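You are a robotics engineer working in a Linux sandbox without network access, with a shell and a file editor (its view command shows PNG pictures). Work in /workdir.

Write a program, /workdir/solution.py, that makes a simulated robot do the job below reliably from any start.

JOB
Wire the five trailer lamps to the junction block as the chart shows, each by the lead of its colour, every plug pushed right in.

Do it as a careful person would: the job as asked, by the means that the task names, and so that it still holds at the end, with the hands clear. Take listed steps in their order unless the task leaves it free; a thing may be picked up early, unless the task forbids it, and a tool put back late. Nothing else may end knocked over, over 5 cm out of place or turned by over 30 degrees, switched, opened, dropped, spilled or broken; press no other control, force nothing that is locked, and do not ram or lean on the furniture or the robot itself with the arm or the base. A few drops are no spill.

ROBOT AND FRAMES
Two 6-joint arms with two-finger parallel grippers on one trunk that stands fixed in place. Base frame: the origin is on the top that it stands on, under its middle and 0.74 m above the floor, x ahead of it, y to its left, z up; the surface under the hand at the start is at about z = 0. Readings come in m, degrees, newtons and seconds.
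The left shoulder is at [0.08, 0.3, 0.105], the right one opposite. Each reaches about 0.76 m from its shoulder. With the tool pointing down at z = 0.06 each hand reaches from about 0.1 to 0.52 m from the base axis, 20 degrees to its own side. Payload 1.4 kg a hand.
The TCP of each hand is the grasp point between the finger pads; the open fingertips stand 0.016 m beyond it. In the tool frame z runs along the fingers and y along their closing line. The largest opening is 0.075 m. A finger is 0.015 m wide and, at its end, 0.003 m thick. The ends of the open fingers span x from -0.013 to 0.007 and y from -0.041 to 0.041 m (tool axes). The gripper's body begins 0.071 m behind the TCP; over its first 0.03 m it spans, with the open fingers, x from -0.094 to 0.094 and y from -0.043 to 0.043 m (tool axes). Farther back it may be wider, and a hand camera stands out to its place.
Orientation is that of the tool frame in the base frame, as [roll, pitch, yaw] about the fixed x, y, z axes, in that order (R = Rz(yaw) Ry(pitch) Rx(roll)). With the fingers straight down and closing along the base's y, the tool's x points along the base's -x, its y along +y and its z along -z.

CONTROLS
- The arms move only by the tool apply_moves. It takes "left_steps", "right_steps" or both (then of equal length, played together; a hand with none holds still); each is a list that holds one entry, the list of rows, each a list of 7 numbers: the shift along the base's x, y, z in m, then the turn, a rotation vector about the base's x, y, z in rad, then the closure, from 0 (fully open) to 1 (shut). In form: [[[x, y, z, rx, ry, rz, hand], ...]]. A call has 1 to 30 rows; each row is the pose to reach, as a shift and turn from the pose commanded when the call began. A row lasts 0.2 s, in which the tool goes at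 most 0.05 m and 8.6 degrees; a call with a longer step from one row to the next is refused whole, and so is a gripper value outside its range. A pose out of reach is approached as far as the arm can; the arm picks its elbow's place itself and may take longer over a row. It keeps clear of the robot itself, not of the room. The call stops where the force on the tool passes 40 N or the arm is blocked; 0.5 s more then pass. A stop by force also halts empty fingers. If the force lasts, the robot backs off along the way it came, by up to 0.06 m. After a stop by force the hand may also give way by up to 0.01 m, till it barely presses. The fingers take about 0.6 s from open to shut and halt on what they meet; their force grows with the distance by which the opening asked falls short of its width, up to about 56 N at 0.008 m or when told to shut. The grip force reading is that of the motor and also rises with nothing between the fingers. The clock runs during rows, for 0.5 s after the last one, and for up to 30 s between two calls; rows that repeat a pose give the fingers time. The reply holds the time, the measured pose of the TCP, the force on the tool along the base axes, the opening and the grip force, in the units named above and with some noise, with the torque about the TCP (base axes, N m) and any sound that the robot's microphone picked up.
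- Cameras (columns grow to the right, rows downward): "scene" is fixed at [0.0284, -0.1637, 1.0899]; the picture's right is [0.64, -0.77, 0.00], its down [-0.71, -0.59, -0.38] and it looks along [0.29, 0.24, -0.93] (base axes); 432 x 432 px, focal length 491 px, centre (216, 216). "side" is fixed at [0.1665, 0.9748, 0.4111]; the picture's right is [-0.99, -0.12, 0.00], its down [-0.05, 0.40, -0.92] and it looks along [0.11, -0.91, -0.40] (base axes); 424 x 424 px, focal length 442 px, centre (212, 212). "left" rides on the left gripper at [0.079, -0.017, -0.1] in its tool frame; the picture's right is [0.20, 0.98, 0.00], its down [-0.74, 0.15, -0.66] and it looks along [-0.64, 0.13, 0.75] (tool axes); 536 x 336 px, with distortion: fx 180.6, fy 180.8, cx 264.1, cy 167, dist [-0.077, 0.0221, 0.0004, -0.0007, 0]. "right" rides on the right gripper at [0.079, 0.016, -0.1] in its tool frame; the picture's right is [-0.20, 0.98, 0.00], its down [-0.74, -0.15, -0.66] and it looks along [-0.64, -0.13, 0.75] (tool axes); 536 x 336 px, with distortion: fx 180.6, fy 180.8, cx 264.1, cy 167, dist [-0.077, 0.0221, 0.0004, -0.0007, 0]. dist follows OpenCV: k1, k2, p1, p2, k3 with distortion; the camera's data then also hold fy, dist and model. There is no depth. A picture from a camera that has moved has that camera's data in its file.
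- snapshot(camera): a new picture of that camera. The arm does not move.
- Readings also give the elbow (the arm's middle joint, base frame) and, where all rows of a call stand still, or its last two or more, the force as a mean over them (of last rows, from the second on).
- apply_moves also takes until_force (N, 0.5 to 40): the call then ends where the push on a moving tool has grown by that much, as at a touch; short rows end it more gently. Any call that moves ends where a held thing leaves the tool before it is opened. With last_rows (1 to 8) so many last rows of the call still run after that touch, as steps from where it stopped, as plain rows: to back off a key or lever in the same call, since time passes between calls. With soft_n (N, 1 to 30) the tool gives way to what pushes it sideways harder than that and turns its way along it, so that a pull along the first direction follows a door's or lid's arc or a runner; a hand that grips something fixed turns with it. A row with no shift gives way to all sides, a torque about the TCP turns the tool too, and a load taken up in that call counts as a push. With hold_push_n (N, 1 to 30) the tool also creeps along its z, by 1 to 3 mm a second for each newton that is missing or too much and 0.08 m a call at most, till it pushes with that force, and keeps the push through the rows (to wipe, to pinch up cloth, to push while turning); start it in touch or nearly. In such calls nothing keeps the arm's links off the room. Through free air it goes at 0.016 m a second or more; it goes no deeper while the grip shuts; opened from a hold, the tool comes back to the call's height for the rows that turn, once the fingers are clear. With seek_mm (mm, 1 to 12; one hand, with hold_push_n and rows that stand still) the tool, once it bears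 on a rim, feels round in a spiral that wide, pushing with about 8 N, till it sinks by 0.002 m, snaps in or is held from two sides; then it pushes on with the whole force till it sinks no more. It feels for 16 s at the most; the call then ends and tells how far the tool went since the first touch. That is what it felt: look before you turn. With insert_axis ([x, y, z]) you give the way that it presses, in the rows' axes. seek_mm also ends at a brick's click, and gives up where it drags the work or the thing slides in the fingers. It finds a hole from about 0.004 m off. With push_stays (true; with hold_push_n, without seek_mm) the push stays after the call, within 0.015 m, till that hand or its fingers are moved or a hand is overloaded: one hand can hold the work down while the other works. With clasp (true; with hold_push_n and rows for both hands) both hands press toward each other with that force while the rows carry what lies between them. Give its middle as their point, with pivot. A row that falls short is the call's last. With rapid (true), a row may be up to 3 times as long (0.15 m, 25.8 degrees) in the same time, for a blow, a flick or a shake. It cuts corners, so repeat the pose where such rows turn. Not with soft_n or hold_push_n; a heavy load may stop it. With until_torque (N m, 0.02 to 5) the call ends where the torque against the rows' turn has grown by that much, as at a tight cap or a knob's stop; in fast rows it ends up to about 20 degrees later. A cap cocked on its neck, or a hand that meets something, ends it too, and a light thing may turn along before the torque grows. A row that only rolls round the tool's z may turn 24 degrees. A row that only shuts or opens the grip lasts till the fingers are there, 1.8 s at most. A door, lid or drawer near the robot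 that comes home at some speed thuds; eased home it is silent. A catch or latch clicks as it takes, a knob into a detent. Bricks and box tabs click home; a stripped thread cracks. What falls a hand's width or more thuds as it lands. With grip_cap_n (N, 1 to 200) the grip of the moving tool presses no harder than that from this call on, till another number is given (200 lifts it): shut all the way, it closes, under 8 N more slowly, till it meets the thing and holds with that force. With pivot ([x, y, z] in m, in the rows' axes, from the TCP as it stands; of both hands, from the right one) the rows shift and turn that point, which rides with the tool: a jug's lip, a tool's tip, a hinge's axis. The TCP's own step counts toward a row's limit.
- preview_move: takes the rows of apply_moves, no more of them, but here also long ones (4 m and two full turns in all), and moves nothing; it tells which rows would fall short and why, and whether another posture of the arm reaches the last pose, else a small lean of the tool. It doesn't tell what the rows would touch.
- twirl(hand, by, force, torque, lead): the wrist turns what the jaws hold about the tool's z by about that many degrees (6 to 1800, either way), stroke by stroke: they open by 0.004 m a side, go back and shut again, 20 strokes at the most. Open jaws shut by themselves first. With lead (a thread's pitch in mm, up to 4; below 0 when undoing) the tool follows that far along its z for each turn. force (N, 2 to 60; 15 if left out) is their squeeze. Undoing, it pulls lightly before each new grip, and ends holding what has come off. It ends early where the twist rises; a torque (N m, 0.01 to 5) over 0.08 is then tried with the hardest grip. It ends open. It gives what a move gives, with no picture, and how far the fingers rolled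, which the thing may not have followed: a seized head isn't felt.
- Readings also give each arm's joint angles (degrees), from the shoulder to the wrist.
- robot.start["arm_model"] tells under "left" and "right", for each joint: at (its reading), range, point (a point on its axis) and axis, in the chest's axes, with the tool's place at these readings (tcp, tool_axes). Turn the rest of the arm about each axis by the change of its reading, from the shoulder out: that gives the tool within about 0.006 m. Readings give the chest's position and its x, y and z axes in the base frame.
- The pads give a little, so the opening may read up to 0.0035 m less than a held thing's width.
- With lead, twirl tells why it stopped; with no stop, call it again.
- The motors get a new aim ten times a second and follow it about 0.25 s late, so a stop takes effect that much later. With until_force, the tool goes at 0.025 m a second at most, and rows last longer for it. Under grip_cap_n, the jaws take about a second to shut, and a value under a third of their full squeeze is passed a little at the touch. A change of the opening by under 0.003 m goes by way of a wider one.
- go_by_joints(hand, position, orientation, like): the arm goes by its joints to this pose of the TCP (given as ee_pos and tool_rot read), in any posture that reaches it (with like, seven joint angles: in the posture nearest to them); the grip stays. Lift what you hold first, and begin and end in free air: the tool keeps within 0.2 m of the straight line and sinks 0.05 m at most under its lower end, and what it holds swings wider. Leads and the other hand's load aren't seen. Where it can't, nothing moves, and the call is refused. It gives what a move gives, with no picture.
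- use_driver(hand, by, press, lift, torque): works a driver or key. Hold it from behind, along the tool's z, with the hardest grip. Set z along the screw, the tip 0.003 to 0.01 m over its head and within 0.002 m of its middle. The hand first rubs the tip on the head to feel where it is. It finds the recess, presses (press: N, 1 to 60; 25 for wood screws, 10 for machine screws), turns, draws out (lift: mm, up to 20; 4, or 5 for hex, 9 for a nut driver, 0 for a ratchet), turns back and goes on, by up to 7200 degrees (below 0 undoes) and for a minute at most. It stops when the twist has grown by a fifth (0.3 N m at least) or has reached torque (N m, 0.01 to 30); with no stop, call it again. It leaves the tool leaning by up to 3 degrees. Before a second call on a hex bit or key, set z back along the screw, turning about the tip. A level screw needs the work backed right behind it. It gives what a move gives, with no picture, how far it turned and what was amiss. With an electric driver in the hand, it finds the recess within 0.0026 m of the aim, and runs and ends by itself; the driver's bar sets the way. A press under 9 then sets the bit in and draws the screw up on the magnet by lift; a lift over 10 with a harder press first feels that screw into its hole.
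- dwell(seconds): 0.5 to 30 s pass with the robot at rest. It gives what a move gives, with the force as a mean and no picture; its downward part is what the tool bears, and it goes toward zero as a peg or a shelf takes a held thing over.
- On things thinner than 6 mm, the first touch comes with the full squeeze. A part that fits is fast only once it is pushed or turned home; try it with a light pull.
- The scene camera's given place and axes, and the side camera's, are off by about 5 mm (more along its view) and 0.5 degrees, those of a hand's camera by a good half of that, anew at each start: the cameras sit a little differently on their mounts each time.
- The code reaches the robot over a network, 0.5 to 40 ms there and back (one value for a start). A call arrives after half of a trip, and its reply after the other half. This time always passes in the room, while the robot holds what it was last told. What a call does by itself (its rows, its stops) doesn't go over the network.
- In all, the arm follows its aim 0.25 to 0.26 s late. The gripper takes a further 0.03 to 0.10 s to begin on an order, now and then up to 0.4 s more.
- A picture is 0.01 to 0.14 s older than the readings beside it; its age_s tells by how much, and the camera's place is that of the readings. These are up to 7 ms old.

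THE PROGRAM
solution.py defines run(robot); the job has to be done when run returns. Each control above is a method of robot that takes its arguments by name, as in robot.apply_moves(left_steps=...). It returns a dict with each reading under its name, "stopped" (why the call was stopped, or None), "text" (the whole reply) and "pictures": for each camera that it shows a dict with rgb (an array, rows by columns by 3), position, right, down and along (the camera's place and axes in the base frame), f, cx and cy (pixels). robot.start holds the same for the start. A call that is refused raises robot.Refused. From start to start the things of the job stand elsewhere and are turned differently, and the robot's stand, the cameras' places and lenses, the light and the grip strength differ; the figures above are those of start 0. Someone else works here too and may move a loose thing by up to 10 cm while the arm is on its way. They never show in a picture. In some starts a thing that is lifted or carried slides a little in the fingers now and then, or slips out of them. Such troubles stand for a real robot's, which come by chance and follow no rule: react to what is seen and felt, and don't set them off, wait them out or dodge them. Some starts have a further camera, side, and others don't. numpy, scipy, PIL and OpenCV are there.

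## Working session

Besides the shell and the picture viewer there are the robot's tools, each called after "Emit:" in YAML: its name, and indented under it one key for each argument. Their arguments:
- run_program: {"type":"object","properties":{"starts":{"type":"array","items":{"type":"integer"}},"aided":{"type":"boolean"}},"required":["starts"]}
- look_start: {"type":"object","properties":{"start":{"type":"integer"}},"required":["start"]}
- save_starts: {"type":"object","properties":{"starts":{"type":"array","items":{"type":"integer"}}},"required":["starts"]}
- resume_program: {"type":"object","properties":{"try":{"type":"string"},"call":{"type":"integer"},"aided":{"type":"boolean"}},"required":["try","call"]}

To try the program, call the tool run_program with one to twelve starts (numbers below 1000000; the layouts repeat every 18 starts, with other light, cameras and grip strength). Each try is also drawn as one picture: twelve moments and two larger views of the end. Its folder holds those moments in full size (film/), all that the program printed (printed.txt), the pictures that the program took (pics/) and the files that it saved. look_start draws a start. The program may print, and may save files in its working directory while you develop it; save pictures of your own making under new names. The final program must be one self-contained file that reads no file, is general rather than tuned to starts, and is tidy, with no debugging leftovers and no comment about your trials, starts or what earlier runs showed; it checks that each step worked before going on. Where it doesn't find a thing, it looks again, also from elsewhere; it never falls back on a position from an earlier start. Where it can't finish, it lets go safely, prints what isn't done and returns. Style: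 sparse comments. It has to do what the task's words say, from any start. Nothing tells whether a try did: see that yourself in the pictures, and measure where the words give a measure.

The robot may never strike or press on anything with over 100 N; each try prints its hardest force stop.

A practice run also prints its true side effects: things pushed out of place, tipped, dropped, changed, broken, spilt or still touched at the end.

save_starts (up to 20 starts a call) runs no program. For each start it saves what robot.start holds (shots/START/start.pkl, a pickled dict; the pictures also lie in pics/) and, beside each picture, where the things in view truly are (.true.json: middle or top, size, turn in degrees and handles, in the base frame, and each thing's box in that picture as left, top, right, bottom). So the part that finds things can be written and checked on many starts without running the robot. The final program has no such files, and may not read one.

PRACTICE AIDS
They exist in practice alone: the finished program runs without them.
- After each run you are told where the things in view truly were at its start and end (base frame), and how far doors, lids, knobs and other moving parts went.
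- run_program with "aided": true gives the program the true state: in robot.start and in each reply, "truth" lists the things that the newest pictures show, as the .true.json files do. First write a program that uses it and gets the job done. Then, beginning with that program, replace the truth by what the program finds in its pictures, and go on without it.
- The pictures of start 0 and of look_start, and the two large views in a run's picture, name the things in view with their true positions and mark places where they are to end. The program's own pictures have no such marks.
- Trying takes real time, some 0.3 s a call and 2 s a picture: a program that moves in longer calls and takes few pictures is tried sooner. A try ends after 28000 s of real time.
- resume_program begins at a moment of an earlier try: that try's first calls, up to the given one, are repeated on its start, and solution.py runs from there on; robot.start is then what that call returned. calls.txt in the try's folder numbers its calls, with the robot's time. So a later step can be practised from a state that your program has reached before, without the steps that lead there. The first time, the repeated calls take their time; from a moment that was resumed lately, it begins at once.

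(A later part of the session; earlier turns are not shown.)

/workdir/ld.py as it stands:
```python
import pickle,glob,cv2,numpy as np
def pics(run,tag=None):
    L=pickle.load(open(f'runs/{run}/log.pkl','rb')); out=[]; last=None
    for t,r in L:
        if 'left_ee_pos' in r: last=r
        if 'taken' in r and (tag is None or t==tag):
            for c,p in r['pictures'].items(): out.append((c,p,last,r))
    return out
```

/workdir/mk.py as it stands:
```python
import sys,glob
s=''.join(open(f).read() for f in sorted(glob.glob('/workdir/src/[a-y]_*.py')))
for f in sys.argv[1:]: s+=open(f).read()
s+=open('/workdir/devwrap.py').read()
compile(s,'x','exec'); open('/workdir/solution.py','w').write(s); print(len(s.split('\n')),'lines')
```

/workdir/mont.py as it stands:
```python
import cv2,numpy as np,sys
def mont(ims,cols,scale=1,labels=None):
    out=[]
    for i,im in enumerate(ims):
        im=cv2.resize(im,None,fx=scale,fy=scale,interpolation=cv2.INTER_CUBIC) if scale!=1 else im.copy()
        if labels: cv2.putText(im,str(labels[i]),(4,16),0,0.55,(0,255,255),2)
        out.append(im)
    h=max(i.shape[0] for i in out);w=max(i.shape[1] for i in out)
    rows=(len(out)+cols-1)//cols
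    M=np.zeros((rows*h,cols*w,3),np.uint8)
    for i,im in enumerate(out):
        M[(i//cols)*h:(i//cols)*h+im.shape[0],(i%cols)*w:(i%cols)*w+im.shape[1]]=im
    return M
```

```bash
cd /workdir && cat src/f_cell.py src/g_plan.py src/k_job.py t9.py
```

```text
def box_gap(balls, boxes):
    outside = np.maximum(boxes[:, 0] - balls[:, None, :3], balls[:, None, :3] - boxes[:, 1])
    return (np.linalg.norm(np.maximum(outside, 0), axis=2) + np.minimum(outside.max(2), 0) - balls[:, 3:]).min()


def ball_gap(a, b):
    return (np.linalg.norm(a[:, None, :3] - b[:, :3], axis=2) - a[:, 3:] - b[:, 3]).min()


class Cell:
    """What the arms must keep clear of, and the ways round it."""

    STAND = np.array([((-0.05, -0.05, -1), (0.05, 0.05, 0.09)), ((-0.02, -0.02, -1), (0.02, 0.02, 2))]
                     + [((0.025, y - 0.1, -1), (0.097, y + 0.1, 0.02)) for y in (-0.3, 0.3)]
                     + [((0.02, y - 0.042, -1), (0.105, y + 0.042, 0.14)) for y in (-0.3, 0.3)])
    BOARD = ([((0, SOCKETS[name] - width / 2, -1), (depth, SOCKETS[name] + width / 2, height))
              for name, width, depth, height, _ in HOUSINGS]
             + [((0.13, -0.4, -1), (0.4, 0.3, 0.28)), ((-2, -2, -1), (2, -0.68, 2))])

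    def __init__(self, board, arms):
        self.board, self.arms = board, arms

    def fixed_gap(self, balls):
        plugs = [((-0.06, SOCKETS[name] - 0.008, 0.024), (0, SOCKETS[name] + 0.008, 0.042)) for name in self.board.filled]
        local = np.c_[self.board.local(balls[:, :3]), balls[:, 3]]
        return min(box_gap(local, np.array(self.BOARD + plugs)), box_gap(balls, self.STAND))

    def balls(self, hand):
        arm = self.arms[hand]
        posture = Posture(hand, arm.p, arm.R)
        return np.r_[posture.hand_balls(arm.opening), posture.link_balls()]

    def margins(self, hand, p, R, opening=0.024):
        """Degrees that the joints have left at this pose, and the gap to the nearest thing."""
        posture = Posture(hand, p, R)
        if posture.spare < 0:
            return posture.spare, -1.0
        own, links = posture.hand_balls(opening), posture.link_balls()
        moving = np.r_[own, links[4:]]
        other = self.balls(HANDS[1 - HANDS.index(hand)])
        return posture.spare, min(self.fixed_gap(moving), ball_gap(own, links[:7]), ball_gap(moving, other) - 0.01)

    def strain(self, hand, p, R, opening=0.024):
        """How tight this pose is: 0 with room to spare, infinite if it can't be had."""
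        spare, gap = self.margins(hand, p, R, opening)
        return np.inf if spare < 3 or gap < 0.001 else float(ramp(spare, 14, 3) + 1.5 * ramp(gap, 0.014, 0.001))

    def screen(self, view):
        """Marks where the arms, the post and the plugs that are home hide the table."""
        balls = [Posture(hand, arm.p, arm.R).link_balls() for hand, arm in self.arms.items()] + [[(0, 0, 0.02, 0.065)]]
        balls += [[(*self.board.world([-back, SOCKETS[name], SOCKET_Z]), 0.012) for back in (0.005, 0.018, 0.031)]
                  for name in self.board.filled]
        for ball in np.concatenate(balls):
            view.hide_ball(ball[:3], ball[3])
        return view

    def on_bench(self, spot, colour):
        x, y, _ = self.board.local(spot)
        return x < (-0.014 if colour == "white" else 0.03) and -0.66 < y < 0.64 and spot[0] > 0.05

    def route(self, arm, goal, opening):
        """Stations that lead up, across and down to the goal, or None."""
        start, base = (arm.p, arm.R), shoulder_of(arm.name) * [1, 1, 0]

        def easy(share, height):
            out = ((1 - share) * arm.p + share * goal[0] - base) * [1, 1, 0]
            return base + unit(out) * np.clip(np.linalg.norm(out), 0.26, 0.4) + height * Z, attitude(heading(out), 25)

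        ends = [self.margins(arm.name, *pose, opening) for pose in (start, goal)]
        least = min(0.004, *(gap - 0.002 for _, gap in ends))
        for shares, height in itertools.product(((), (0.5,), (0.1, 0.9), (0.0, 0.5, 1.0)), (0.115, 0.085)):
            up, over = ((p + max(height - p[2], 0) * Z, R) for p, R in (start, goal))
            stations = [up] * (up[0][2] > arm.p[2] + 0.005) + [easy(share, 0.125) for share in shares] + [over]
            stations += [goal] * (over[0][2] > goal[0][2])
            checks = (self.margins(arm.name, *pose, opening) for pose in arm.path(stations, 0.025))
            if all(spare > 0.5 and gap > least for spare, gap in checks):
                return stations
        return None


class Grasp:
    """A way to take a lead, so far behind its plug's front, and where to bring it."""

    def __init__(self, hand, plug, behind, point, axis, flip=0, lean=LEAN, roll=0):
        self.hand, self.plug, self.behind, self.point, self.axis = hand, plug, behind, point, axis
        self.flip, self.lean, self.roll = flip, lean, roll
        self.on_plug = behind < BARREL
        self.radius = RADIUS if self.on_plug else LEAD_RADIUS
        self.cost, self.forced, self.socket, self.rest = 0.0, False, None, None

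    def pose(self, point=None, axis=None):
        """The tool's pose with its pads at this point of the lead and its tips on the table."""
        point, axis = (self.point, self.axis) if point is None else (point, axis)
        R = attitude(heading(axis) + self.flip, self.lean, self.roll)
        rise = RADIUS - self.radius + 0.012 * abs(np.sin(np.radians(self.roll)))
        return point + rise * Z - R @ PAD, R


class Planner:
    """Chooses which plug to take next, with which hand, and where to lay it if it must be taken anew."""

    def __init__(self, cell):
        self.cell, self.board = cell, cell.board
        self.setbacks = []

    def note(self, grasp, point=None):
        self.setbacks.append((grasp.plug.colour, grasp.hand, grasp.point if point is None else point))

    def failures(self, colour, hand, point):
        return sum(c == colour and apart(p, point) < 0.017 and h in (hand, None) for c, h, p in self.setbacks)

    def home_pose(self, name, roll):
        R = attitude(self.board.yaw, LEAN, roll)
        return self.board.socket(name) - HOLD * self.board.R[:, 0] - R @ PAD, R

    def entry(self, hand, name):
        """Cost and roll of the easiest way for that hand to push a plug into that socket."""
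        options = []
        for roll in (0, 10, -10, 20, -20, 28, -28):
            p, R = self.home_pose(name, roll)
            posture = Posture(hand, p, R)
            pressed = Posture(hand, *posture.strained(28 * self.board.R[:, 0], self.board.socket(name)))
            spare = min(posture.spare, pressed.spare, Posture(hand, p + [-0.04, 0, 0.08], R).spare)
            options.append((np.inf if spare < 5 else abs(roll) / 30 + ramp(spare, 20, 5), roll))
        return min(options)

    def rate(self, grasp, point=None, axis=None):
        p, R = grasp.pose(point, axis)
        cost = self.cell.strain(grasp.hand, p, R) + abs(grasp.roll) / 40
        return cost if cost == np.inf or Posture(grasp.hand, p + 0.07 * Z, R).spare > 2 else np.inf

    def direct(self, plug, name, entries):
        """The best grasp from which this plug can go straight into that socket, or None."""
        point, best = plug.at(HOLD) * [1, 1, 0] + RADIUS * Z, None
        for hand in HANDS:
            extra = entries[hand, name][0]
            for roll in (0, 9, -9, 17, -17):
                if extra + abs(roll) / 40 >= (best.cost if best else np.inf):
                    break
                grasp = Grasp(hand, plug, HOLD, point, plug.axis, roll=roll)
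                grasp.cost = extra + self.rate(grasp) + 2 * self.failures(plug.colour, hand, point)
                if grasp.cost < (best.cost if best else np.inf):
                    grasp.socket, best = name, grasp
        return best

    def handles(self, plug):
        """Grasps by which this plug, or the lead behind it, can be moved; the best first."""
        line = trace(plug.view, plug)
        spots = [(HOLD, plug.at(HOLD), plug.axis)]
        spots += [(BOOT + 0.005 * (k + 1), line[k], unit(line[k - 3] - line[k + 3])) for k in range(3, len(line) - 3, 3)]
        grasps = []
        for behind, point, axis in spots:
            radius = RADIUS if behind < BARREL else LEAD_RADIUS
            cost = 8 * behind + 0.6 * (behind > BARREL) + 2 * ramp(
                room(plug.view, plug.colour, point, axis, radius).min() - radius, 0.010, 0.003)
            for hand, flip in itertools.product(HANDS, (0, 180)):
                options = [Grasp(hand, plug, behind, point * [1, 1, 0] + radius * Z, axis, flip, lean, roll)
                           for lean, roll in ((5, 0), (20, 0), (10, 14), (10, -14))]
                for grasp in options:
                    grasp.cost = (cost + self.rate(grasp) + grasp.lean / 100
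                                  + 2.5 * self.failures(plug.colour, hand, point))
                grasps.append(min(options, key=lambda g: g.cost))
        return sorted((g for g in grasps if g.cost < np.inf), key=lambda g: g.cost), line

    def clearance(self, views, colour, points):
        """How far each of these points is from the nearest lead of another colour."""
        table = grid([0, -0.7, LEAD_RADIUS], 0.003 * Y, 0.003 * X, 467, 170)
        taken = np.zeros(table.shape[:2], bool)
        for view in views:
            uv = view.project(table)
            sharp = np.linalg.norm(table - view.p, axis=-1) < 0.003 * view.K[0, 0]
            taken |= (view.sample(view.clutter(colour), uv) > 0.35) & view.visible(uv) & sharp
        free = ndimage.distance_transform_edt(~taken).astype(np.float32) * 0.003
        return View.sample(free, (points[..., 1::-1] + [0.7, 0]) / 0.003)

    def resting_place(self, grasp, line, name, entries, views):
        """Where to bring the gripped point, so that the plug is then easy to take for that socket."""
        plug = grasp.plug
        spots = grid([0.16, -0.5, grasp.radius], 0.02 * Y, 0.02 * X, 52, 14).reshape(-1, 3)
        if grasp.on_plug:
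            yaws = np.repeat(np.arange(-100, 101, 20), len(spots))
            spots = np.tile(spots, (11, 1))
            axes = np.array([toward(a) for a in yaws])
            ends = spots
            source = line[-1] if len(line) else plug.at(0.2)
            cost = 0.5 * (1 - np.sum(axes * unit(spots - source), 1)) + np.abs(yaws) / 300
        else:
            axes = unit((plug.middle - spots) * [1, 1, 0])
            ends = spots + axes * (grasp.behind - HOLD)
            cost = np.where(apart(spots, plug.middle) > grasp.behind + 0.035, 0.0, np.inf)
        free = self.clearance(views, plug.colour, np.stack([ends - 0.01 * axes, ends, ends + 0.02 * axes], 1)).min(1)
        cost += 3 * apart(spots, grasp.point) + 2.5 * ramp(free, 0.035, 0.008)
        cost += 2 * ramp(self.board.local(ends)[:, 0], -0.1, -0.05) + 2 * apart(ends, self.board.socket(name))
        cost[(self.board.local(spots)[:, 0] > -0.05) | (apart(ends, plug.at(HOLD)) < 0.03)] = np.inf
        for other, colour in self.board.filled.items():
            if colour == plug.colour:
                cost[apart(spots, self.board.socket(other)) > LEAD_LENGTH - grasp.behind - 0.05] = np.inf
        fallback = None
        for k in np.argsort(cost)[:400]:
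            if cost[k] == np.inf:
                break
            if self.rate(grasp, spots[k], axes[k]) > 0.6:
                continue
            laid = [Plug(plug.colour, ends[k] + HOLD * way, way) for way in (about(Z, a) @ axes[k] for a in (0, 15, -15))]
            if all((self.direct(p, name, entries) or grasp).socket for p in laid):
                return spots[k], axes[k], cost[k]
            if fallback is None and apart(ends[k], [0.28, 0, 0]) < apart(plug.middle, [0.28, 0, 0]) - 0.06:
                fallback = spots[k], axes[k], cost[k] + 3
        return fallback

    def relay(self, plug, name, entries, views):
        grasps, line = self.handles(plug)
        best = None
        for grasp in grasps[:8]:
            if best and grasp.cost + 1 > best.cost:
                break
            found = self.resting_place(grasp, line, name, entries, views)
            if found:
                grasp.rest, grasp.cost = found[:2], grasp.cost + found[2]
                best = grasp if best is None or grasp.cost < best.cost else best
        return best

    def choose(self, plugs, open_sockets, views):
        """The next grasp, or None. Plugs near the board go first, before leads are laid over them."""
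        entries = {(hand, name): self.entry(hand, name) for hand in HANDS for names in open_sockets.values() for name in names}
        options = []
        for plug in plugs:
            names = sorted(open_sockets[plug.colour], key=lambda name: -SOCKETS[name])
            mates = [p for p in plugs if p.colour == plug.colour and p is not plug]
            leftmost = plug.middle[1] > mates[0].middle[1] if mates else plug.axis[1] > 0
            name = names[0 if leftmost else -1]
            order = -8 * self.board.local(plug.middle)[0] + 2 * ramp(plug.score, 0.6, 0.3)
            for other in plugs:
                x, y, _ = self.board.local(other.middle)
                order += (other is not plug) * ramp(x, -0.15, -0.1) * ramp(abs(y - SOCKETS[name]), 0.1, 0.05)
            tight = room(plug.view, plug.colour, plug.at(HOLD), plug.axis, RADIUS).min()
            grasp = self.direct(plug, name, entries)
            if grasp and grasp.cost < 3.5 and not self.failures(plug.colour, None, grasp.point):
                options.append((order + 0.5 * grasp.cost + 1.5 * ramp(tight, 0.016, 0.009), plug, name, grasp))
            options.append((order + 2.5 + 0.5 * sum(c == plug.colour for c, _, _ in self.setbacks), plug, name, None))
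        dbg("options", " ".join("%s>%s%s:%.1f" % (p.colour[:2], n, "" if g else "(relay)", c) for c, p, n, g in sorted(options, key=lambda o: o[0])[:6]))
        for _, plug, name, grasp in sorted(options, key=lambda option: option[0]):
            grasp = grasp or self.relay(plug, name, entries, views)
            if grasp:
                grasp.entry = entries[grasp.hand, name][1]
                return grasp
        return None


WIRING = {"yellow": ["1", "left tail"], "white": ["2", "plate"], "brown": ["3", "left side"],
          "green": ["4", "right tail"], "blue": ["5", "right side"]}
PARK = {hand: (np.array([0.2, 0.4 * SIDE[hand], 0.15]), attitude(0, 3)) for hand in HANDS}
# Offsets (left, up) tried in turn when the pin doesn't find its socket.
SEARCH = ((0, 0), (0, 0.003), (0, -0.003), (0.003, 0), (-0.003, 0), (0, 0.006), (0, -0.006))


class Job:
    def __init__(self, robot):
        self.robot = robot
        self.arms = {hand: Arm(robot, hand) for hand in HANDS}
        self.cameras = [name for name in robot.start["pictures"] if name not in HANDS]
        self.board = self.cell = self.planner = None
        self.wiring, self.plugs, self.views = {}, [], []

    def open_sockets(self):
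        return {colour: [name for name in names if name not in self.board.filled] for colour, names in self.wiring.items()}

    def travel(self, arm, goal, opening=None, step=0.045):
        stations = self.cell.route(arm, goal, arm.opening if opening is None else max(opening, arm.opening))
        dbg("travel", arm.name, "NO ROUTE" if stations is None else len(stations))
< truncated lines 273-276 >
...lg.norm(arm.p - PARK[arm.name][0]) < 0.02:
            return
        if not self.travel(arm, PARK[arm.name], 0.03):
            arm.shift(max(0.13 - arm.p[2], 0.02) * Z)
            if not self.travel(arm, PARK[arm.name], 0.03):
                arm.go(PARK[arm.name], opening=0.03)

    def sight(self, arm, close=False):
        """A picture with its camera set right against the board, and the features that did it."""
        view = arm.look()
        shift, tilt = arm.fix(arm.p)
        view.p, view.R = arm.p + shift + tilt @ (view.p - arm.p), tilt @ view.R
        features = self.board.locate(view, arm.p + shift, close)
        if features:
            p, R = arm.pose_in(view)
            arm.fixes.append((arm.p, p - arm.p, R @ arm.R.T))
        dbg("sight", close, [k if isinstance(k, str) else "_" + k[0] for k in features], arm.fix(arm.p)[0] * 1e3, np.degrees(turn_of(arm.fix(arm.p)[1])))
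        return view, features

    def survey(self):
        self.board = Board.from_lenses([View(picture) for picture in self.robot.start["pictures"].values()])
        self.cell = Cell(self.board, self.arms)
        self.planner = Planner(self.cell)
        dbg("board", self.board.origin * 1e3, self.board.yaw)
        for arm in self.arms.values():
            first = View(self.robot.start["pictures"][arm.name])
            self.travel(arm, PARK[arm.name], 0.075)
            arm.calibrate([first, arm.look()])
        for hand, stops in (("left", (0.0, 0.14, 0.28)), ("right", (-0.08, -0.24, -0.39))):
            arm = self.arms[hand]
            for y in stops:
                pose = arm.as_read(self.board.world([-0.07, y, 0.1]), attitude(self.board.yaw, LEAN))
                if self.travel(arm, pose):
                    view, features = self.sight(arm)
                    rings = [name for name in features if name in SOCKETS]
                    if len(rings) >= 3:
                        self.board.learn_labels(view, rings)
            self.park(arm)
        self.wiring = WIRING

    def overview(self):
        """Looks for the loose plugs with every camera."""
        self.views = [self.cell.screen(View(self.robot.snapshot(camera=name)["pictures"][name])) for name in self.cameras]
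        for arm in self.arms.values():
            view = arm.look()
            self.board.locate(view, arm.p)
            self.views.append(self.cell.screen(view))
        self.gather(self.views)

    def gather(self, views):
        plugs = []
        for colour, names in self.open_sockets().items():
            if not names:
                continue
            found = [plug for view in views for plug in find_plugs(view, colour, self.cell.on_bench)]
            for plug in self.plugs:
                if plug.colour == colour:
                    plug.score *= 0.7
                    found.append(plug)
            found.sort(key=lambda p: 100 * np.linalg.norm(p.middle - p.view.p) / p.view.K[0, 0] - p.score)
            best = [p for n, p in enumerate(found) if all(apart(p.middle, q.middle) > 0.04 for q in found[:n])]
            plugs += [p for p in best if p.score > 0.3][:len(names)]
        self.plugs = plugs
        dbg("plugs", " ".join("%s(%.0f,%.0f|%.0f|%.2f)" % (p.colour[:2], *(p.at(0.0155)[:2] * 1e3), heading(p.axis), p.score) for p in plugs))

    def refind(self, view, grasp, point, axis, reach):
        """The gripping point and direction as this close view shows them, and the plug; or None."""
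        colour = grasp.plug.colour
        if not grasp.on_plug:
            point, axis, shown = on_lead(view, colour, point, axis, min(reach, 0.025))
            return (point, axis, None) if shown > 0.4 else None
        found = [p for p in find_plugs(view, colour, lambda spot, _: True, point, (reach, reach))
                 if p.score > 0.35 and p.axis @ axis > 0.5]
        if not found:
            return None
        plug = on_table(view, found[0], 0.005)
        keep("plug", front=plug.front, axis=plug.axis, colour=colour)
        dbg("refind", plug.at(0.0155) * 1e3, heading(plug.axis), found[0].score, plug.score, "true", truth(colour, plug.middle))
        return plug.at(HOLD), unit(plug.axis * [1, 1, 0]), plug

    def pick(self, grasp):
        """Takes hold of the lead. Gives the plug in the tool's frame, or None."""
        arm, colour = self.arms[grasp.hand], grasp.plug.colour
        p, R = grasp.pose()
        hover = p - arm.fix(p)[0] + 0.08 * Z - 0.015 * toward(angles(R)[0]) * grasp.lean / LEAN
        hover = hover - 0.012 * ramp(self.board.local(p)[0], -0.07, -0.04) * self.board.R[:, 0]
        if not self.travel(arm, (hover, R), 0.03):
            return self.planner.note(grasp)
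        point, axis = grasp.point - arm.fix(p)[0] * [1, 1, 0], grasp.axis
        for reach, height in ((0.05, 0.032), (0.03, 0.0)):
            view = arm.look()
            found = self.refind(view, grasp, point, axis, reach)
            if found is None:
                dbg("LOST")
                self.plugs.remove(grasp.plug)
                return self.planner.note(grasp)
            point, axis, plug = found
            free = room(view, colour, point, axis, grasp.radius)
            dbg("room", free * 1e3)
            if free.min() < grasp.radius + 0.0045 and not grasp.forced:
                dbg("CROWDED")
                self.planner.setbacks.append((colour, None, grasp.point))
                return None
            pads = np.clip(free - 0.005, grasp.radius + 0.0015, grasp.radius + (0.005 if grasp.roll else 0.008))
            p, R = grasp.pose(point + (pads[1] - pads[0]) / 2 * np.cross(Z, axis), axis)
            if Posture(arm.name, p, R).spare < 1 or (height and not arm.go((p + height * Z, R), opening=pads.sum(), settle=1)):
                dbg("UNREACHABLE")
                return self.planner.note(grasp)
        arm.opening = pads.sum()
        arm.go((p + 0.018 * Z, R), step=0.01)
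        arm.touch_down(p, R)
        if plug:
            plug = self.between_fingers(arm, plug, p[2])
            miss = (plug.at(HOLD) - arm.p - arm.R @ PAD) @ axis
            if abs(miss) > 0.0035:
                p = arm.p + miss * axis
                arm.go((arm.p + 0.005 * Z, R), (p + 0.005 * Z, R), step=0.005)
                arm.touch_down(p, R)
                plug = self.between_fingers(arm, plug, p[2])
        sink = (arm.opening / 2 - grasp.radius) * abs(np.sin(np.radians(grasp.roll)))
        arm.play([(arm.p - (sink - 0.0003) * Z, arm.R)] * 2, 0.0)
        if not (0.0108 < arm.width < 0.0136 if grasp.on_plug else 0.001 < arm.width < 0.006):
            dbg("BAD WIDTH", arm.width * 1e3)
            self.let_go(arm)
            return self.planner.note(grasp)
        if not plug:
            return grasp.plug
        held = plug.moved(-arm.R.T @ arm.p, arm.R.T)
        level = arm.R.T @ np.cross(Z, axis)
        return Plug(colour, held.front - level * held.front[1] / level[1], held.axis - level * held.axis[1] / level[1])

    @staticmethod
    def between_fingers(arm, plug, expected):
        """The plug once more, now that the fingertips have told how high the table is."""
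        drop = arm.p[2] - expected
        view = arm.look()
        ray = plug.middle - view.p
        guess = plug.moved(np.clip(drop, -0.004, 0.004) * 0.5 * ray / ray[2], np.eye(3))
        plug = on_table(view, guess, 0.0012)
        keep("plug", front=plug.front, axis=plug.axis, colour=plug.colour)
        dbg("down", drop * 1e3, "rel", about(Z, -heading(plug.axis)) @ (plug.at(HOLD) - arm.p - arm.R @ PAD) * 1e3, plug.score, "true", truth(plug.colour, plug.middle))
        return plug

    def let_go(self, arm):
        arm.grip(max(arm.width + 0.011, 0.016))
        arm.shift(0.045 * Z - 0.01 * toward(angles(arm.R)[0]), step=0.015, settle=1)

    def lift(self, arm, grasp):
        """Draws the lead back from under whatever lies across it, and raises it."""
        back = -0.012 * grasp.axis
        arm.go((arm.p + back + 0.008 * Z, arm.R), (arm.p + 1.5 * back + 0.05 * Z, arm.R), step=0.017)
        return arm.width > grasp.radius * 0.4

    def lay_down(self, arm, grasp):
        p, R = grasp.pose(*grasp.rest)
        p = p - arm.fix(p)[0] * [1, 1, 0]
        if self.travel(arm, (p + 0.03 * Z, R), step=0.03):
            arm.touch_down(p, R)
        else:
            arm.touch_down(arm.p * [1, 1, 0] + p[2] * Z, arm.R)
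        self.let_go(arm)

    def press(self, arm, held, home):
        """Slides the pin in and pushes along it. Tells whether it snapped home."""
        arm.go(home, step=0.003)
        heard = arm.reply["text"]
        posture = Posture(arm.name, *home)
        axis, at = home[1] @ held.axis, home[0] + home[1] @ held.front
        origin, reached = home, 0
        dbg("touch: short", (home[0] - arm.p) @ axis * 1e3, "off", (arm.p - home[0]) * 1e3)
        for force in (20, 28):
            if "snap" in heard:
                break
            poses = [posture.strained(f * axis, at) for f in np.linspace(reached, force, 6)[1:]]
            ran = arm.play(poses + poses[-1:], origin=origin)
            heard += arm.reply["text"]
            dbg("push", force, "short", (home[0] - arm.p) @ axis * 1e3, "off", (arm.p - home[0]) * 1e3, np.degrees(turn_of(arm.R @ home[1].T)), "snap" in heard)
            if not ran:
                return "snap" in heard
            origin, reached = poses[-1], force
        arm.play([posture.strained(f * axis, at) for f in np.linspace(reached, 0, 6)[1:]], origin=origin)
        dbg("relaxed: short", (home[0] - arm.p) @ axis * 1e3, "off", (arm.p - home[0]) * 1e3)
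        return "snap" in heard + arm.reply["text"]

    def insert(self, arm, held, name, roll):
        """Carries the held plug to that socket and pushes it home. Tells whether it is."""
        board = self.board
        R = attitude(board.yaw, LEAN, roll)
        R = turn(np.cross(R @ held.axis, board.R[:, 0])) @ R

        def pose(gap, left=0.0, up=0.0):
            return board.world([-gap, SOCKETS[name] + left, SOCKET_Z + up]) - R @ held.front, R

        aside = 0.0 if name.isdigit() else 0.036 * np.sign(0.3 * SIDE[arm.name] - board.socket(name)[1])
        if not self.travel(arm, arm.as_read(*pose(0.04, aside, 0.012)), step=0.03):
            return False
        if not self.sight(arm)[1]:
            return False
        for left, up in SEARCH:
            for _ in range(3):
                if arm.width < 0.01:
                    return False
                arm.go(arm.as_read(*pose(PIN + 0.006, left, up)), step=0.012, settle=1)
                view, _ = self.sight(arm, close=True)
                miss = board.local(held.moved(*arm.pose_in(view)).at(-PIN)) - [0, SOCKETS[name] + left, SOCKET_Z + up]
                keep("held", front=held.front, axis=held.axis, colour=held.colour, p=view.p, R=view.R, tool=arm.pose_in(view), name=name)
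                dbg("aim", miss * 1e3, "true", truth(held.colour, arm.p))
                if np.linalg.norm(miss[1:]) < 0.0012:
                    break
            if self.press(arm, held, arm.as_read(*pose(0.0, left, up))):
                return True
            arm.shift(-0.012 * board.R[:, 0], step=0.006)
        return False

    def carry_out(self, grasp):
        arm = self.arms[grasp.hand]
        dbg("GRASP", grasp.plug.colour, grasp.hand, "behind", grasp.behind, grasp.point * 1e3, heading(grasp.axis), "flip", grasp.flip, "lean", grasp.lean, "roll", grasp.roll, "->", grasp.socket or (grasp.rest[0] * 1e3, heading(grasp.rest[1])), "entry", grasp.entry, "cost", float(grasp.cost))
        held = self.pick(grasp)
        if held:
            self.plugs = [p for p in self.plugs if p.colour != held.colour]
            if not self.lift(arm, grasp):
                dbg("SLIPPED")
            elif grasp.rest:
                self.lay_down(arm, grasp)
            else:
                keep("ref", n=arm.look() and 0, front=held.front, axis=held.axis, colour=held.colour)
                dbg("held", attitude(0, LEAN) @ held.front * 1e3, attitude(0, LEAN) @ held.axis * 57.3, "true", truth(held.colour, arm.p))
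                if self.insert(arm, held, grasp.socket, grasp.entry):
                    self.let_go(arm)
                    self.board.filled[grasp.socket] = held.colour
                    self.planner.setbacks = []
                    view, _ = self.sight(arm, close=True)
                    keep("seat", colour=held.colour, p=view.p, R=view.R, name=grasp.socket)
                    dbg("HOME", grasp.socket, held.colour, "true", truth(held.colour, arm.p))
                else:
                    dbg("NOT IN")
                    grasp.rest = self.board.socket(grasp.socket) * [1, 1, 0] - 0.11 * X + RADIUS * Z, X
                    grasp.roll = grasp.entry / 2
                    self.lay_down(arm, grasp)
        self.park(arm)

    def work(self):
        self.survey()
        for _ in range(24):
            if len(self.board.filled) == len(SOCKETS):
                break
            self.overview()
            grasp = self.planner.choose(self.plugs, self.open_sockets(), self.views)
            if grasp is None:
                dbg("NOTHING TO DO")
                break
            self.carry_out(grasp)
        keep("board", origin=self.board.origin, yaw=self.board.yaw, labels=self.board.labels)
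        print("home:", len(self.board.filled))


def run(robot):
    Job(robot).work()
from dv import *
import time,sys
class Fake:
    def __init__(s,i): s.start=pickle.load(open(f'shots/{i}/start.pkl','rb'))
for i in map(int,sys.argv[1:]):
    r=Fake(i); J=Job(r); t=time.time()
    J.board=Board.from_lenses([View(p) for p in r.start['pictures'].values()]); J.cell=Cell(J.board,J.arms); J.planner=Planner(J.cell); J.wiring=WIRING
    J.views=[J.cell.screen(View(p) if c not in HANDS else hview(c,p,r.start)) for c,p in r.start['pictures'].items()]
    for h,a in J.arms.items():
        a.calibrate([View(r.start['pictures'][h])]); print('route to park',J.cell.route(a,PARK[h],0.075) is not None, J.cell.margins(h,*PARK[h]))
        a.p,a.R=PARK[h]; a.opening=0.03
    J.gather(J.views); print('t',time.time()-t)
    ent={(h,n):J.planner.entry(h,n) for h in HANDS for n in SOCKETS}
    print({k[0][0]+':'+k[1]:(round(float(v[0]),1),v[1]) for k,v in ent.items() if v[0]<99})
    for p in J.plugs:
        names=sorted(WIRING[p.colour],key=lambda n:-SOCKETS[n]); n=names[0 if p.axis[1]>0 else 1]; t=time.time()
        g=J.planner.direct(p,n,ent) or J.planner.relay(p,n,ent,J.views)
        if g is None: print(p.colour,n,'NONE'); continue
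        a=J.arms[g.hand]; q,R=g.pose(); rt=J.cell.route(a,(q+0.08*Z,R),0.03); a.p,a.R=q+0.05*Z,R
        goal=J.planner.home_pose(n,ent[g.hand,n][1]) if g.socket else g.pose(*g.rest); rt2=J.cell.route(a,(goal[0]+[-0.04*bool(g.socket),0,0.02],goal[1]),0.013); a.p,a.R=PARK[g.hand]
        print(' ',p.colour,n,p.middle[:2],g.hand,'b %.3f'%g.behind,g.flip,g.lean,g.roll,'cost %.1f'%g.cost,g.rest and (g.rest[0][:2],round(heading(g.rest[1]))),'routes',rt and len(rt),rt2 and len(rt2),'%.1fs'%(time.time()-t))
```

```bash
cd /workdir && python3 - <<'E'
import re
s=open('src/f_cell.py').read()
s=s.replace("[up] * (up[0][2] > arm.p[2] + 0.005)","[up] * int(up[0][2] > arm.p[2] + 0.005)").replace("[goal] * (over[0][2] > goal[0][2])","[goal] * int(over[0][2] > goal[0][2])")
open('src/f_cell.py','w').write(s)
E
sed -n 18,30p src/k_job.py; cat dv.py; time python3 t9.py 0 8 13 16
```

```text
    def open_sockets(self):
        return {colour: [name for name in names if name not in self.board.filled] for colour, names in self.wiring.items()}

    def travel(self, arm, goal, opening=None, step=0.045):
        stations = self.cell.route(arm, goal, arm.opening if opening is None else max(opening, arm.opening))
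        dbg("travel", arm.name, "NO ROUTE" if stations is None else len(stations))
        return stations is not None and arm.go(*stations, step=step, opening=opening, settle=1)

    def park(self, arm):
        if np.linalg.norm(arm.p - PARK[arm.name][0]) < 0.02:
            return
        if not self.travel(arm, PARK[arm.name], 0.03):
            arm.shift(max(0.13 - arm.p[2], 0.02) * Z)
import os,glob
os.environ['OPENBLAS_NUM_THREADS']='1'
def source(): return ''.join(open(f).read() for f in sorted(glob.glob('/workdir/src/[a-y]_*.py')))
exec(compile(source(),'core','exec'))
from mont import mont
def dbg(*a): print(*a)
def keep(*a,**k): pass
def truth(*a): return None
from ld import pics
import pickle,json
np.set_printoptions(precision=2,suppress=True,linewidth=200)
BGR=dict(yellow=(0,255,255),white=(255,255,255),brown=(40,90,200),green=(0,220,0),blue=(255,90,0),red=(200,0,200),orange=(0,140,255))
def seg(v):
    return np.clip(sum(v.mask(c)[...,None]*np.array(BGR[c]) for c in BGR),0,255).astype(np.uint8)
def bgr(v): return np.clip(v.rgb[:,:,::-1],0,255).astype(np.uint8).copy()
def rpy(a): return Rotation.from_euler('xyz',a,degrees=True).as_matrix()
def hview(h,p,L):
    v=View(p); v.tcp=np.array(L[h+'_ee_pos']); v.tool=rpy(L[h+'_tool_rot']); v.hide_gripper(v.tcp,v.tool,L[h+'_width']); return v
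class Run:
    def __init__(s,name):
        s.dir=glob.glob(f'/workdir/runs/{name}*')[0] if not os.path.isdir(f'/workdir/runs/{name}') else f'/workdir/runs/{name}'
        s.L=pickle.load(open(s.dir+'/log.pkl','rb')); s.shots={}; s.keeps={}; s.calls={}; last=None
        for kind,n,a,r in s.L:
            if kind=='keep': s.keeps.setdefault(n,[]).append((a,r)); continue
            s.calls[n]=(kind,a,r)
            if 'left_ee_pos' in r: last=r
            if kind=='snapshot': s.shots[n]=(a['camera'],r,last)
        s.files=dict(zip(sorted(s.shots),sorted(f for f in glob.glob(s.dir+'/pics/*.png') if '/000_' not in f)))
    def view(s,n):
        c,r,L=s.shots[n]; p=dict(r['pictures'][c]); p['rgb']=cv2.imread(s.files[n])[:,:,::-1]
        v=hview(c,p,L) if c in HANDS else View(p); v.cam=c; v.truth=r.get('truth'); v.L=L; return v
def crop(v,box=(190,90,340,230),k=4,plugs=(),flip=True,label=None):
    x0,y0,x1,y1=box; im=cv2.resize(bgr(v)[y0:y1,x0:x1],None,fx=k,fy=k,interpolation=cv2.INTER_CUBIC)
    for p in plugs:
        for u in v.project(p.outline(v.p,(v.p-p.middle)@p.axis<0)[0]): cv2.circle(im,tuple(np.round((u-[x0,y0]+0.5)*k-0.5).astype(int)),1,(0,0,255),-1)
    if flip: im=im[::-1,::-1].copy()
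    if label is not None: cv2.putText(im,str(label),(4,18),0,0.6,(0,255,255),2)
    return im
mount left [-1.01  2.23  3.48] 0.23823115878002427 36
route to park True (np.float64(6.815064342771947), np.float64(0.061660646298449646))
mount right [-3.72  0.5   3.23] 0.09944717648625212 46
route to park True (np.float64(6.815064342771947), np.float64(0.061660646298449646))
plugs ye(374,-278|-97|1.00) ye(393,315|88|1.00) wh(185,481|88|0.94) wh(159,-108|-93|0.94) br(365,-164|-96|1.00) br(365,428|88|1.00) gr(325,-375|-86|1.00) gr(248,214|92|0.94) bl(300,417|85|1.00) bl(266,-173|-88|1.00)
t 7.147056341171265
{'l:left tail': (0.0, 0), 'l:left side': (0.0, 0), 'l:1': (0.0, 0), 'l:2': (0.0, 0), 'l:3': (0.0, 0), 'l:4': (0.0, 0), 'l:5': (0.0, 0), 'l:plate': (0.0, 0), 'l:right side': (0.7, -20), 'r:1': (1.6, 28), 'r:2': (0.9, 28), 'r:3': (0.7, 20), 'r:4': (0.3, 10), 'r:5': (0.0, 0), 'r:plate': (0.0, 0), 'r:right side': (0.0, 0), 'r:right tail': (0.0, 0)}
  yellow 1 [ 0.37 -0.28] right b 0.021 0 5 0 cost 2.0 (array([ 0.28, -0.3 ]), -80) routes 2 3 0.7s
  yellow left tail [0.39 0.32] left b 0.021 0 35 -9 cost 0.2 None routes 2 3 0.1s
  white 2 [0.18 0.48] left b 0.021 0 35 9 cost 0.2 None routes 2 3 0.1s
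  white plate [ 0.16 -0.11] left b 0.021 0 35 0 cost 0.0 None routes 2 3 0.1s
  brown 3 [ 0.37 -0.17] left b 0.021 0 35 0 cost 0.0 None routes 1 3 0.1s
  brown left side [0.36 0.43] left b 0.021 0 35 0 cost 0.0 None routes 2 3 0.0s
  green right tail [ 0.33 -0.38] right b 0.021 0 35 0 cost 0.0 None routes 2 3 0.0s
  green 4 [0.25 0.21] right b 0.021 0 35 0 cost 0.3 None routes 2 3 0.1s
  blue 5 [0.3  0.42] left b 0.021 0 35 0 cost 0.0 None routes 2 3 0.1s
  blue right side [ 0.27 -0.17] left b 0.021 0 35 0 cost 0.7 None routes 2 3 0.1s
mount left [1.54 0.58 0.88] 0.1675641126050673 48
route to park True (np.float64(6.815064342771947), np.float64(0.061660646298449646))
mount right [ 1.63  0.27 -0.57] 0.17017042610742936 49
route to park True (np.float64(6.815064342771947), np.float64(0.061660646298449646))
plugs ye(199,-227|-90|0.95) ye(212,382|90|0.95) wh(111,400|90|1.00) wh(111,-200|-90|1.00) br(284,-274|-88|0.90) br(279,337|93|0.84) gr(133,-377|-89|1.00) gr(123,207|95|1.00) bl(214,205|103|1.00) bl(180,-371|-99|0.93)
t 5.051125526428223
{'l:left tail': (0.1, 0), 'l:left side': (0.1, 0), 'l:1': (0.0, 0), 'l:2': (0.0, 0), 'l:3': (0.0, 0), 'l:4': (0.0, 0), 'l:5': (0.0, 0), 'l:plate': (0.3, -10), 'l:right side': (1.2, -28), 'r:left side': (0.9, 28), 'r:1': (0.3, 10), 'r:2': (0.0, 0), 'r:3': (0.0, 0), 'r:4': (0.0, 0), 'r:5': (0.0, 0), 'r:plate': (0.0, 0), 'r:right side': (0.2, 0), 'r:right tail': (0.0, 0)}
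  yellow 1 [ 0.2  -0.23] left b 0.021 0 35 0 cost 0.0 None routes 2 3 0.1s
  yellow left tail [0.21 0.38] left b 0.021 0 35 0 cost 0.1 None routes 2 4 0.1s
white 2 NONE
  white plate [ 0.11 -0.2 ] left b 0.075 0 20 0 cost 3.3 (array([0.18, 0.06]), -105) routes 2 3 0.8s
  brown 3 [ 0.28 -0.28] right b 0.021 0 35 -9 cost 2.1 None routes 1 3 0.1s
  brown left side [0.28 0.34] left b 0.021 0 35 0 cost 0.1 None routes 2 3 0.0s
  green right tail [ 0.13 -0.38] right b 0.021 0 10 -14 cost 1.3 (array([ 0.22, -0.42]), 0) routes 2 3 0.2s
  green 4 [0.12 0.21] right b 0.021 0 35 0 cost 0.4 None routes 2 3 0.1s
  blue 5 [0.21 0.21] right b 0.021 0 35 0 cost 0.0 None routes 2 3 0.1s
  blue right side [ 0.18 -0.37] right b 0.021 0 35 0 cost 0.3 None routes 2 3 0.0s
mount left [-4.78  2.01  3.9 ] 0.20557008688603073 26
route to park True (np.float64(6.815064342771947), np.float64(0.061660646298449646))
mount right [-1.42 -3.42  1.56] 0.29760877071183367 28
route to park True (np.float64(6.815064342771947), np.float64(0.061660646298449646))
plugs ye(321,444|95|1.00) ye(448,-135|-77|0.98) wh(283,-154|-55|1.00) wh(179,428|95|0.87) br(402,-344|-86|0.99) br(366,250|93|0.95) gr(296,-423|-102|1.00) gr(415,150|92|0.93) bl(306,330|80|0.96) bl(186,-259|-100|0.93)
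t 6.0950281620025635
{'l:left tail': (0.0, 0), 'l:left side': (0.0, 0), 'l:1': (0.0, 0), 'l:2': (0.0, 0), 'l:3': (0.0, 0), 'l:4': (0.0, 0), 'l:5': (0.0, 0), 'l:plate': (0.0, 0), 'l:right side': (0.9, -28), 'r:1': (0.7, 20), 'r:2': (0.4, 10), 'r:3': (0.2, 0), 'r:4': (0.0, 0), 'r:5': (0.0, 0), 'r:plate': (0.0, 0), 'r:right side': (0.0, 0), 'r:right tail': (0.0, 0)}
  yellow left tail [0.32 0.44] left b 0.021 0 35 0 cost 0.0 None routes 2 3 0.0s
  yellow 1 [ 0.45 -0.14] right b 0.119 180 10 -14 cost 4.7 (array([0.28, 0.16]), -60) routes 2 3 0.2s
  white plate [ 0.28 -0.15] left b 0.021 0 35 0 cost 0.0 None routes 2 3 0.0s
  white 2 [0.18 0.43] left b 0.021 0 35 9 cost 0.2 None routes 2 3 0.0s
  brown 3 [ 0.4  -0.35] right b 0.021 0 35 17 cost 1.2 None routes 2 3 0.0s
  brown left side [0.37 0.25] left b 0.021 0 5 0 cost 1.4 (array([0.24, 0.32]), 80) routes 2 3 0.6s
  green right tail [ 0.3  -0.42] right b 0.021 0 35 0 cost 0.0 None routes 2 3 0.0s
green 4 NONE
  blue 5 [0.31 0.33] left b 0.021 0 35 0 cost 0.0 None routes 2 3 0.0s
  blue right side [ 0.19 -0.26] left b 0.021 0 35 0 cost 0.9 None routes 2 3 0.0s
mount left [ 2.12 -0.05  4.75] 0.12115174959689672 49
route to park True (np.float64(6.815064342771947), np.float64(0.061660646298449646))
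mount right [-1.17  3.77  3.8 ] 0.1776853740603158 40
route to park True (np.float64(6.815064342771947), np.float64(0.061660646298449646))
plugs ye(257,175|93|1.00) ye(285,-394|-118|1.00) wh(127,-249|-88|1.00) wh(124,349|94|0.76) br(329,-274|-86|0.75) br(269,321|100|0.73) gr(335,83|88|0.93) bl(325,-489|-87|1.00) bl(237,118|86|0.93)
t 4.500431776046753
{'l:left tail': (0.0, 0), 'l:left side': (0.0, 0), 'l:1': (0.0, 0), 'l:2': (0.0, 0), 'l:3': (0.0, 0), 'l:4': (0.0, 0), 'l:5': (0.0, 0), 'l:plate': (0.7, -20), 'r:left side': (0.7, 20), 'r:1': (0.0, 0), 'r:2': (0.0, 0), 'r:3': (0.0, 0), 'r:4': (0.0, 0), 'r:5': (0.0, 0), 'r:plate': (0.0, 0), 'r:right side': (0.0, 0), 'r:right tail': (0.0, 0)}
  yellow left tail [0.26 0.18] left b 0.021 180 5 0 cost 1.1 (array([0.24, 0.24]), 60) routes 2 3 0.4s
  yellow 1 [ 0.28 -0.39] right b 0.059 0 5 0 cost 2.4 (array([ 0.18, -0.2 ]), -62) routes 2 3 0.8s
  white plate [ 0.13 -0.25] left b 0.021 0 35 -17 cost 1.8 None routes 2 3 0.0s
white 2 NONE
  brown 3 [ 0.33 -0.28] right b 0.021 0 35 0 cost 0.8 None routes 2 3 0.0s
  brown left side [0.27 0.32] left b 0.021 0 35 9 cost 1.1 None routes None 3 0.2s
  green 4 [0.33 0.08] right b 0.021 0 35 -17 cost 0.4 None routes 2 3 0.0s
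  blue right side [ 0.32 -0.49] right b 0.021 0 35 0 cost 0.0 None routes 2 3 0.0s
  blue 5 [0.24 0.12] right b 0.021 0 35 0 cost 0.0 None routes 2 3 0.0s
real	0m29.510s
user	0m28.449s
sys	0m1.185s
```

```bash
cd /workdir && python3 mk.py && cat sh.py && ls shots/0 shots/0/pics
```

```text
1342 lines
import sys,re
s=open(sys.argv[1]).read()
s=re.sub(r'\n\[\d+\] (rot|true)',r' \1',s); s=re.sub(r' +',' ',s)
print('\n'.join(l[:330] for l in s.split('\n')))
shots/0:
pics
start.pkl

shots/0/pics:
000_left.json
000_left.png
000_left.true.json
000_right.json
000_right.png
000_right.true.json
000_scene.json
000_scene.png
000_scene.true.json
000_side.json
000_side.png
000_side.true.json
```

Emit:
run_program:
  starts: [0,2,4,9]
  aided: true

```text
start 0: the program ran to its end; ended at 812 s after 609 calls; force stops 8, the hardest at 40 N; side effects: none; picture: runs/006_start0/film.png
truly, at the start (base frame, m): yellow lead middle [0.389, 0.022, 0.003]; yellow plug middle [0.396, 0.323, 0.007], turned -39.0 degrees; yellow plug middle [0.381, -0.279, 0.007], turned -5.0 degrees; white lead middle [0.169, 0.188, 0.003]; white plug middle [0.183, 0.488, 0.007], turned -2.0 degrees; white plug middle [0.156, -0.112, 0.007], turned -5.0 degrees; brown lead middle [0.365, 0.134, 0.003]; brown plug middle [0.366, 0.435, 0.007], turned -4.0 degrees; brown plug middle [0.363, -0.167, 0.007], turned -3.0 degrees; green lead middle [0.298, -0.081, 0.004]; green plug middle [0.245, 0.213, 0.007], turned 179.0 degrees; green plug middle [0.343, -0.376, 0.007], turned -5.0 degrees; blue lead middle [0.281, 0.121, 0.003]; blue plug middle [0.302, 0.421, 0.007], turned -152.0 degrees; blue plug middle [0.263, -0.178, 0.007], turned -79.0 degrees; wiring chart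 middle [0.648, 0.11, 0.133], turned -92.0 degrees
truly, at the end (base frame, m): yellow lead middle [0.329, 0.278, 0.026]; yellow plug middle [0.415, 0.459, 0.034], turned -85.0 degrees; yellow plug middle [0.416, 0.23, 0.034], turned 92.0 degrees; white lead middle [0.269, 0.066, 0.014]; white plug middle [0.416, 0.19, 0.034], turned -52.0 degrees; white plug middle [0.416, -0.035, 0.034], turned -147.0 degrees; brown lead middle [0.292, 0.201, 0.018]; brown plug middle [0.415, 0.335, 0.033], turned -89.0 degrees; brown plug middle [0.415, 0.15, 0.033], turned 175.0 degrees; green lead middle [0.303, -0.069, 0.019]; green plug middle [0.415, 0.11, 0.033], turned -95.0 degrees; green plug middle [0.415, -0.28, 0.034], turned -128.0 degrees; blue lead middle [0.31, 0.037, 0.02]; blue plug middle [0.415, 0.071, 0.034], turned 25.0 degrees; blue plug middle [0.415, -0.154, 0.033], turned -98.0 degrees
home: 10

start 2: the program ran to its end; ended at 698 s after 547 calls; force stops 10, the hardest at 42 N; side effects: none; picture: runs/006_start2/film.png
truly, at the start (base frame, m): yellow lead middle [0.335, -0.08, 0.003]; yellow plug middle [0.305, 0.219, 0.007], turned -179.0 degrees; yellow plug middle [0.369, -0.379, 0.007], turned -10.0 degrees; white lead middle [0.277, 0.148, 0.003]; white plug middle [0.337, 0.441, 0.007], turned -30.0 degrees; white plug middle [0.218, -0.146, 0.007], turned -31.0 degrees; brown lead middle [0.362, 0.012, 0.004]; brown plug middle [0.379, 0.312, 0.007], turned -178.0 degrees; brown plug middle [0.345, -0.288, 0.007], turned -95.0 degrees; green lead middle [0.203, -0.022, 0.003]; green plug middle [0.253, 0.275, 0.007], turned -17.0 degrees; green plug middle [0.153, -0.318, 0.007], turned -16.0 degrees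; blue lead middle [0.269, 0.126, 0.004]; blue plug middle [0.273, 0.427, 0.007], turned 0.0 degrees; blue plug middle [0.263, -0.174, 0.007], turned -175.0 degrees; wiring chart middle [0.645, 0.071, 0.133], turned -90.0 degrees
truly, at the end (base frame, m): yellow lead middle [0.314, 0.214, 0.018]; yellow plug middle [0.416, 0.41, 0.034], turned 46.0 degrees; yellow plug middle [0.416, 0.18, 0.034], turned -90.0 degrees; white lead middle [0.297, 0.086, 0.014]; white plug middle [0.416, 0.14, 0.034], turned 22.0 degrees; white plug middle [0.415, -0.085, 0.034], turned -176.0 degrees; brown lead middle [0.269, 0.159, 0.013]; brown plug middle [0.415, 0.285, 0.033], turned 83.0 degrees; brown plug middle [0.416, 0.1, 0.034], turned 113.0 degrees; green lead middle [0.317, -0.095, 0.019]; green plug middle [0.415, 0.061, 0.033], turned 16.0 degrees; green plug middle [0.415, -0.33, 0.033], turned -175.0 degrees; blue lead middle [0.303, -0.02, 0.014]; blue plug middle [0.415, 0.021, 0.034], turned 62.0 degrees; blue plug middle [0.415, -0.205, 0.033], turned -103.0 degrees
home: 10

start 4: the program ran to its end; ended at 707 s after 513 calls; force stops 2, the hardest at 40 N; side effects: none; picture: runs/006_start4/film.png
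truly, at the start (base frame, m): yellow lead middle [0.354, -0.049, 0.003]; yellow plug middle [0.355, 0.252, 0.007], turned -38.0 degrees; yellow plug middle [0.353, -0.349, 0.007], turned -3.0 degrees; white lead middle [0.157, 0.132, 0.003]; white plug middle [0.173, 0.432, 0.007], turned -3.0 degrees; white plug middle [0.141, -0.168, 0.007], turned -6.0 degrees; brown lead middle [0.335, 0.113, 0.003]; brown plug middle [0.344, 0.413, 0.007], turned -6.0 degrees; brown plug middle [0.324, -0.188, 0.007], turned -5.0 degrees; green lead middle [0.173, -0.04, 0.003]; green plug middle [0.18, 0.261, 0.007], turned -4.0 degrees; green plug middle [0.167, -0.341, 0.007], turned -6.0 degrees; blue lead middle [0.258, 0.05, 0.003]; blue plug middle [0.277, 0.35, 0.007], turned -145.0 degrees; blue plug middle [0.24, -0.25, 0.007], turned -8.0 degrees; wiring chart middle [0.604, 0.04, 0.133], turned -90.0 degrees
truly, at the end (base frame, m): yellow lead middle [0.357, 0.231, 0.012]; yellow plug middle [0.365, 0.407, 0.034], turned 97.0 degrees; yellow plug middle [0.373, -0.046, 0.007], turned -23.0 degrees; white lead middle [0.144, 0.057, 0.008]; white plug middle [0.366, 0.14, 0.034], turned -85.0 degrees; white plug middle [0.139, -0.172, 0.007], turned -152.0 degrees; brown lead middle [0.298, 0.214, 0.016]; brown plug middle [0.365, 0.286, 0.034], turned -93.0 degrees; brown plug middle [0.366, 0.1, 0.034], turned -116.0 degrees; green lead middle [0.184, -0.075, 0.006]; green plug middle [0.365, 0.06, 0.033], turned 2.0 degrees; green plug middle [0.168, -0.348, 0.007], turned 19.0 degrees; blue lead middle [0.229, -0.068, 0.013]; blue plug middle [0.365, 0.02, 0.033], turned -47.0 degrees; blue plug middle [0.365, -0.205, 0.032], turned 175.0 degrees
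home: 7

start 9: the program ran to its end; ended at 545 s after 378 calls; force stops 0; side effects: none; picture: runs/006_start9/film.png
truly, at the start (base frame, m): yellow lead middle [0.327, 0.023, 0.005]; yellow plug middle [0.251, 0.312, 0.007], turned -41.0 degrees; yellow plug middle [0.342, -0.273, 0.007], turned 11.0 degrees; white lead middle [0.235, 0.193, 0.003]; white plug middle [0.25, 0.493, 0.007], turned 11.0 degrees; white plug middle [0.221, -0.108, 0.007], turned 1.0 degrees; brown lead middle [0.338, 0.168, 0.003]; brown plug middle [0.334, 0.469, 0.007], turned 45.0 degrees; brown plug middle [0.321, -0.131, 0.007], turned 15.0 degrees; green lead middle [0.385, 0.13, 0.003]; green plug middle [0.377, 0.43, 0.007], turned 20.0 degrees; green plug middle [0.374, -0.169, 0.007], turned 2.0 degrees; blue lead middle [0.285, 0.175, 0.003]; blue plug middle [0.298, 0.476, 0.007], turned -165.0 degrees; blue plug middle [0.272, -0.125, 0.007], turned -6.0 degrees
truly, at the end (base frame, m): yellow lead middle [0.283, 0.036, 0.006]; yellow plug middle [0.228, 0.326, 0.007], turned -155.0 degrees; yellow plug middle [0.307, -0.263, 0.007], turned -82.0 degrees; white lead middle [0.267, 0.077, 0.012]; white plug middle [0.415, 0.19, 0.033], turned -17.0 degrees; white plug middle [0.415, -0.035, 0.034], turned 34.0 degrees; brown lead middle [0.324, 0.16, 0.014]; brown plug middle [0.414, 0.334, 0.034], turned 94.0 degrees; brown plug middle [0.416, 0.15, 0.034], turned -134.0 degrees; green lead middle [0.297, -0.065, 0.013]; green plug middle [0.416, 0.109, 0.034], turned 103.0 degrees; green plug middle [0.278, -0.154, 0.007], turned -13.0 degrees; blue lead middle [0.28, -0.005, 0.013]; blue plug middle [0.415, 0.07, 0.035], turned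 144.0 degrees; blue plug middle [0.415, -0.154, 0.035], turned 85.0 degrees
home: 7
```

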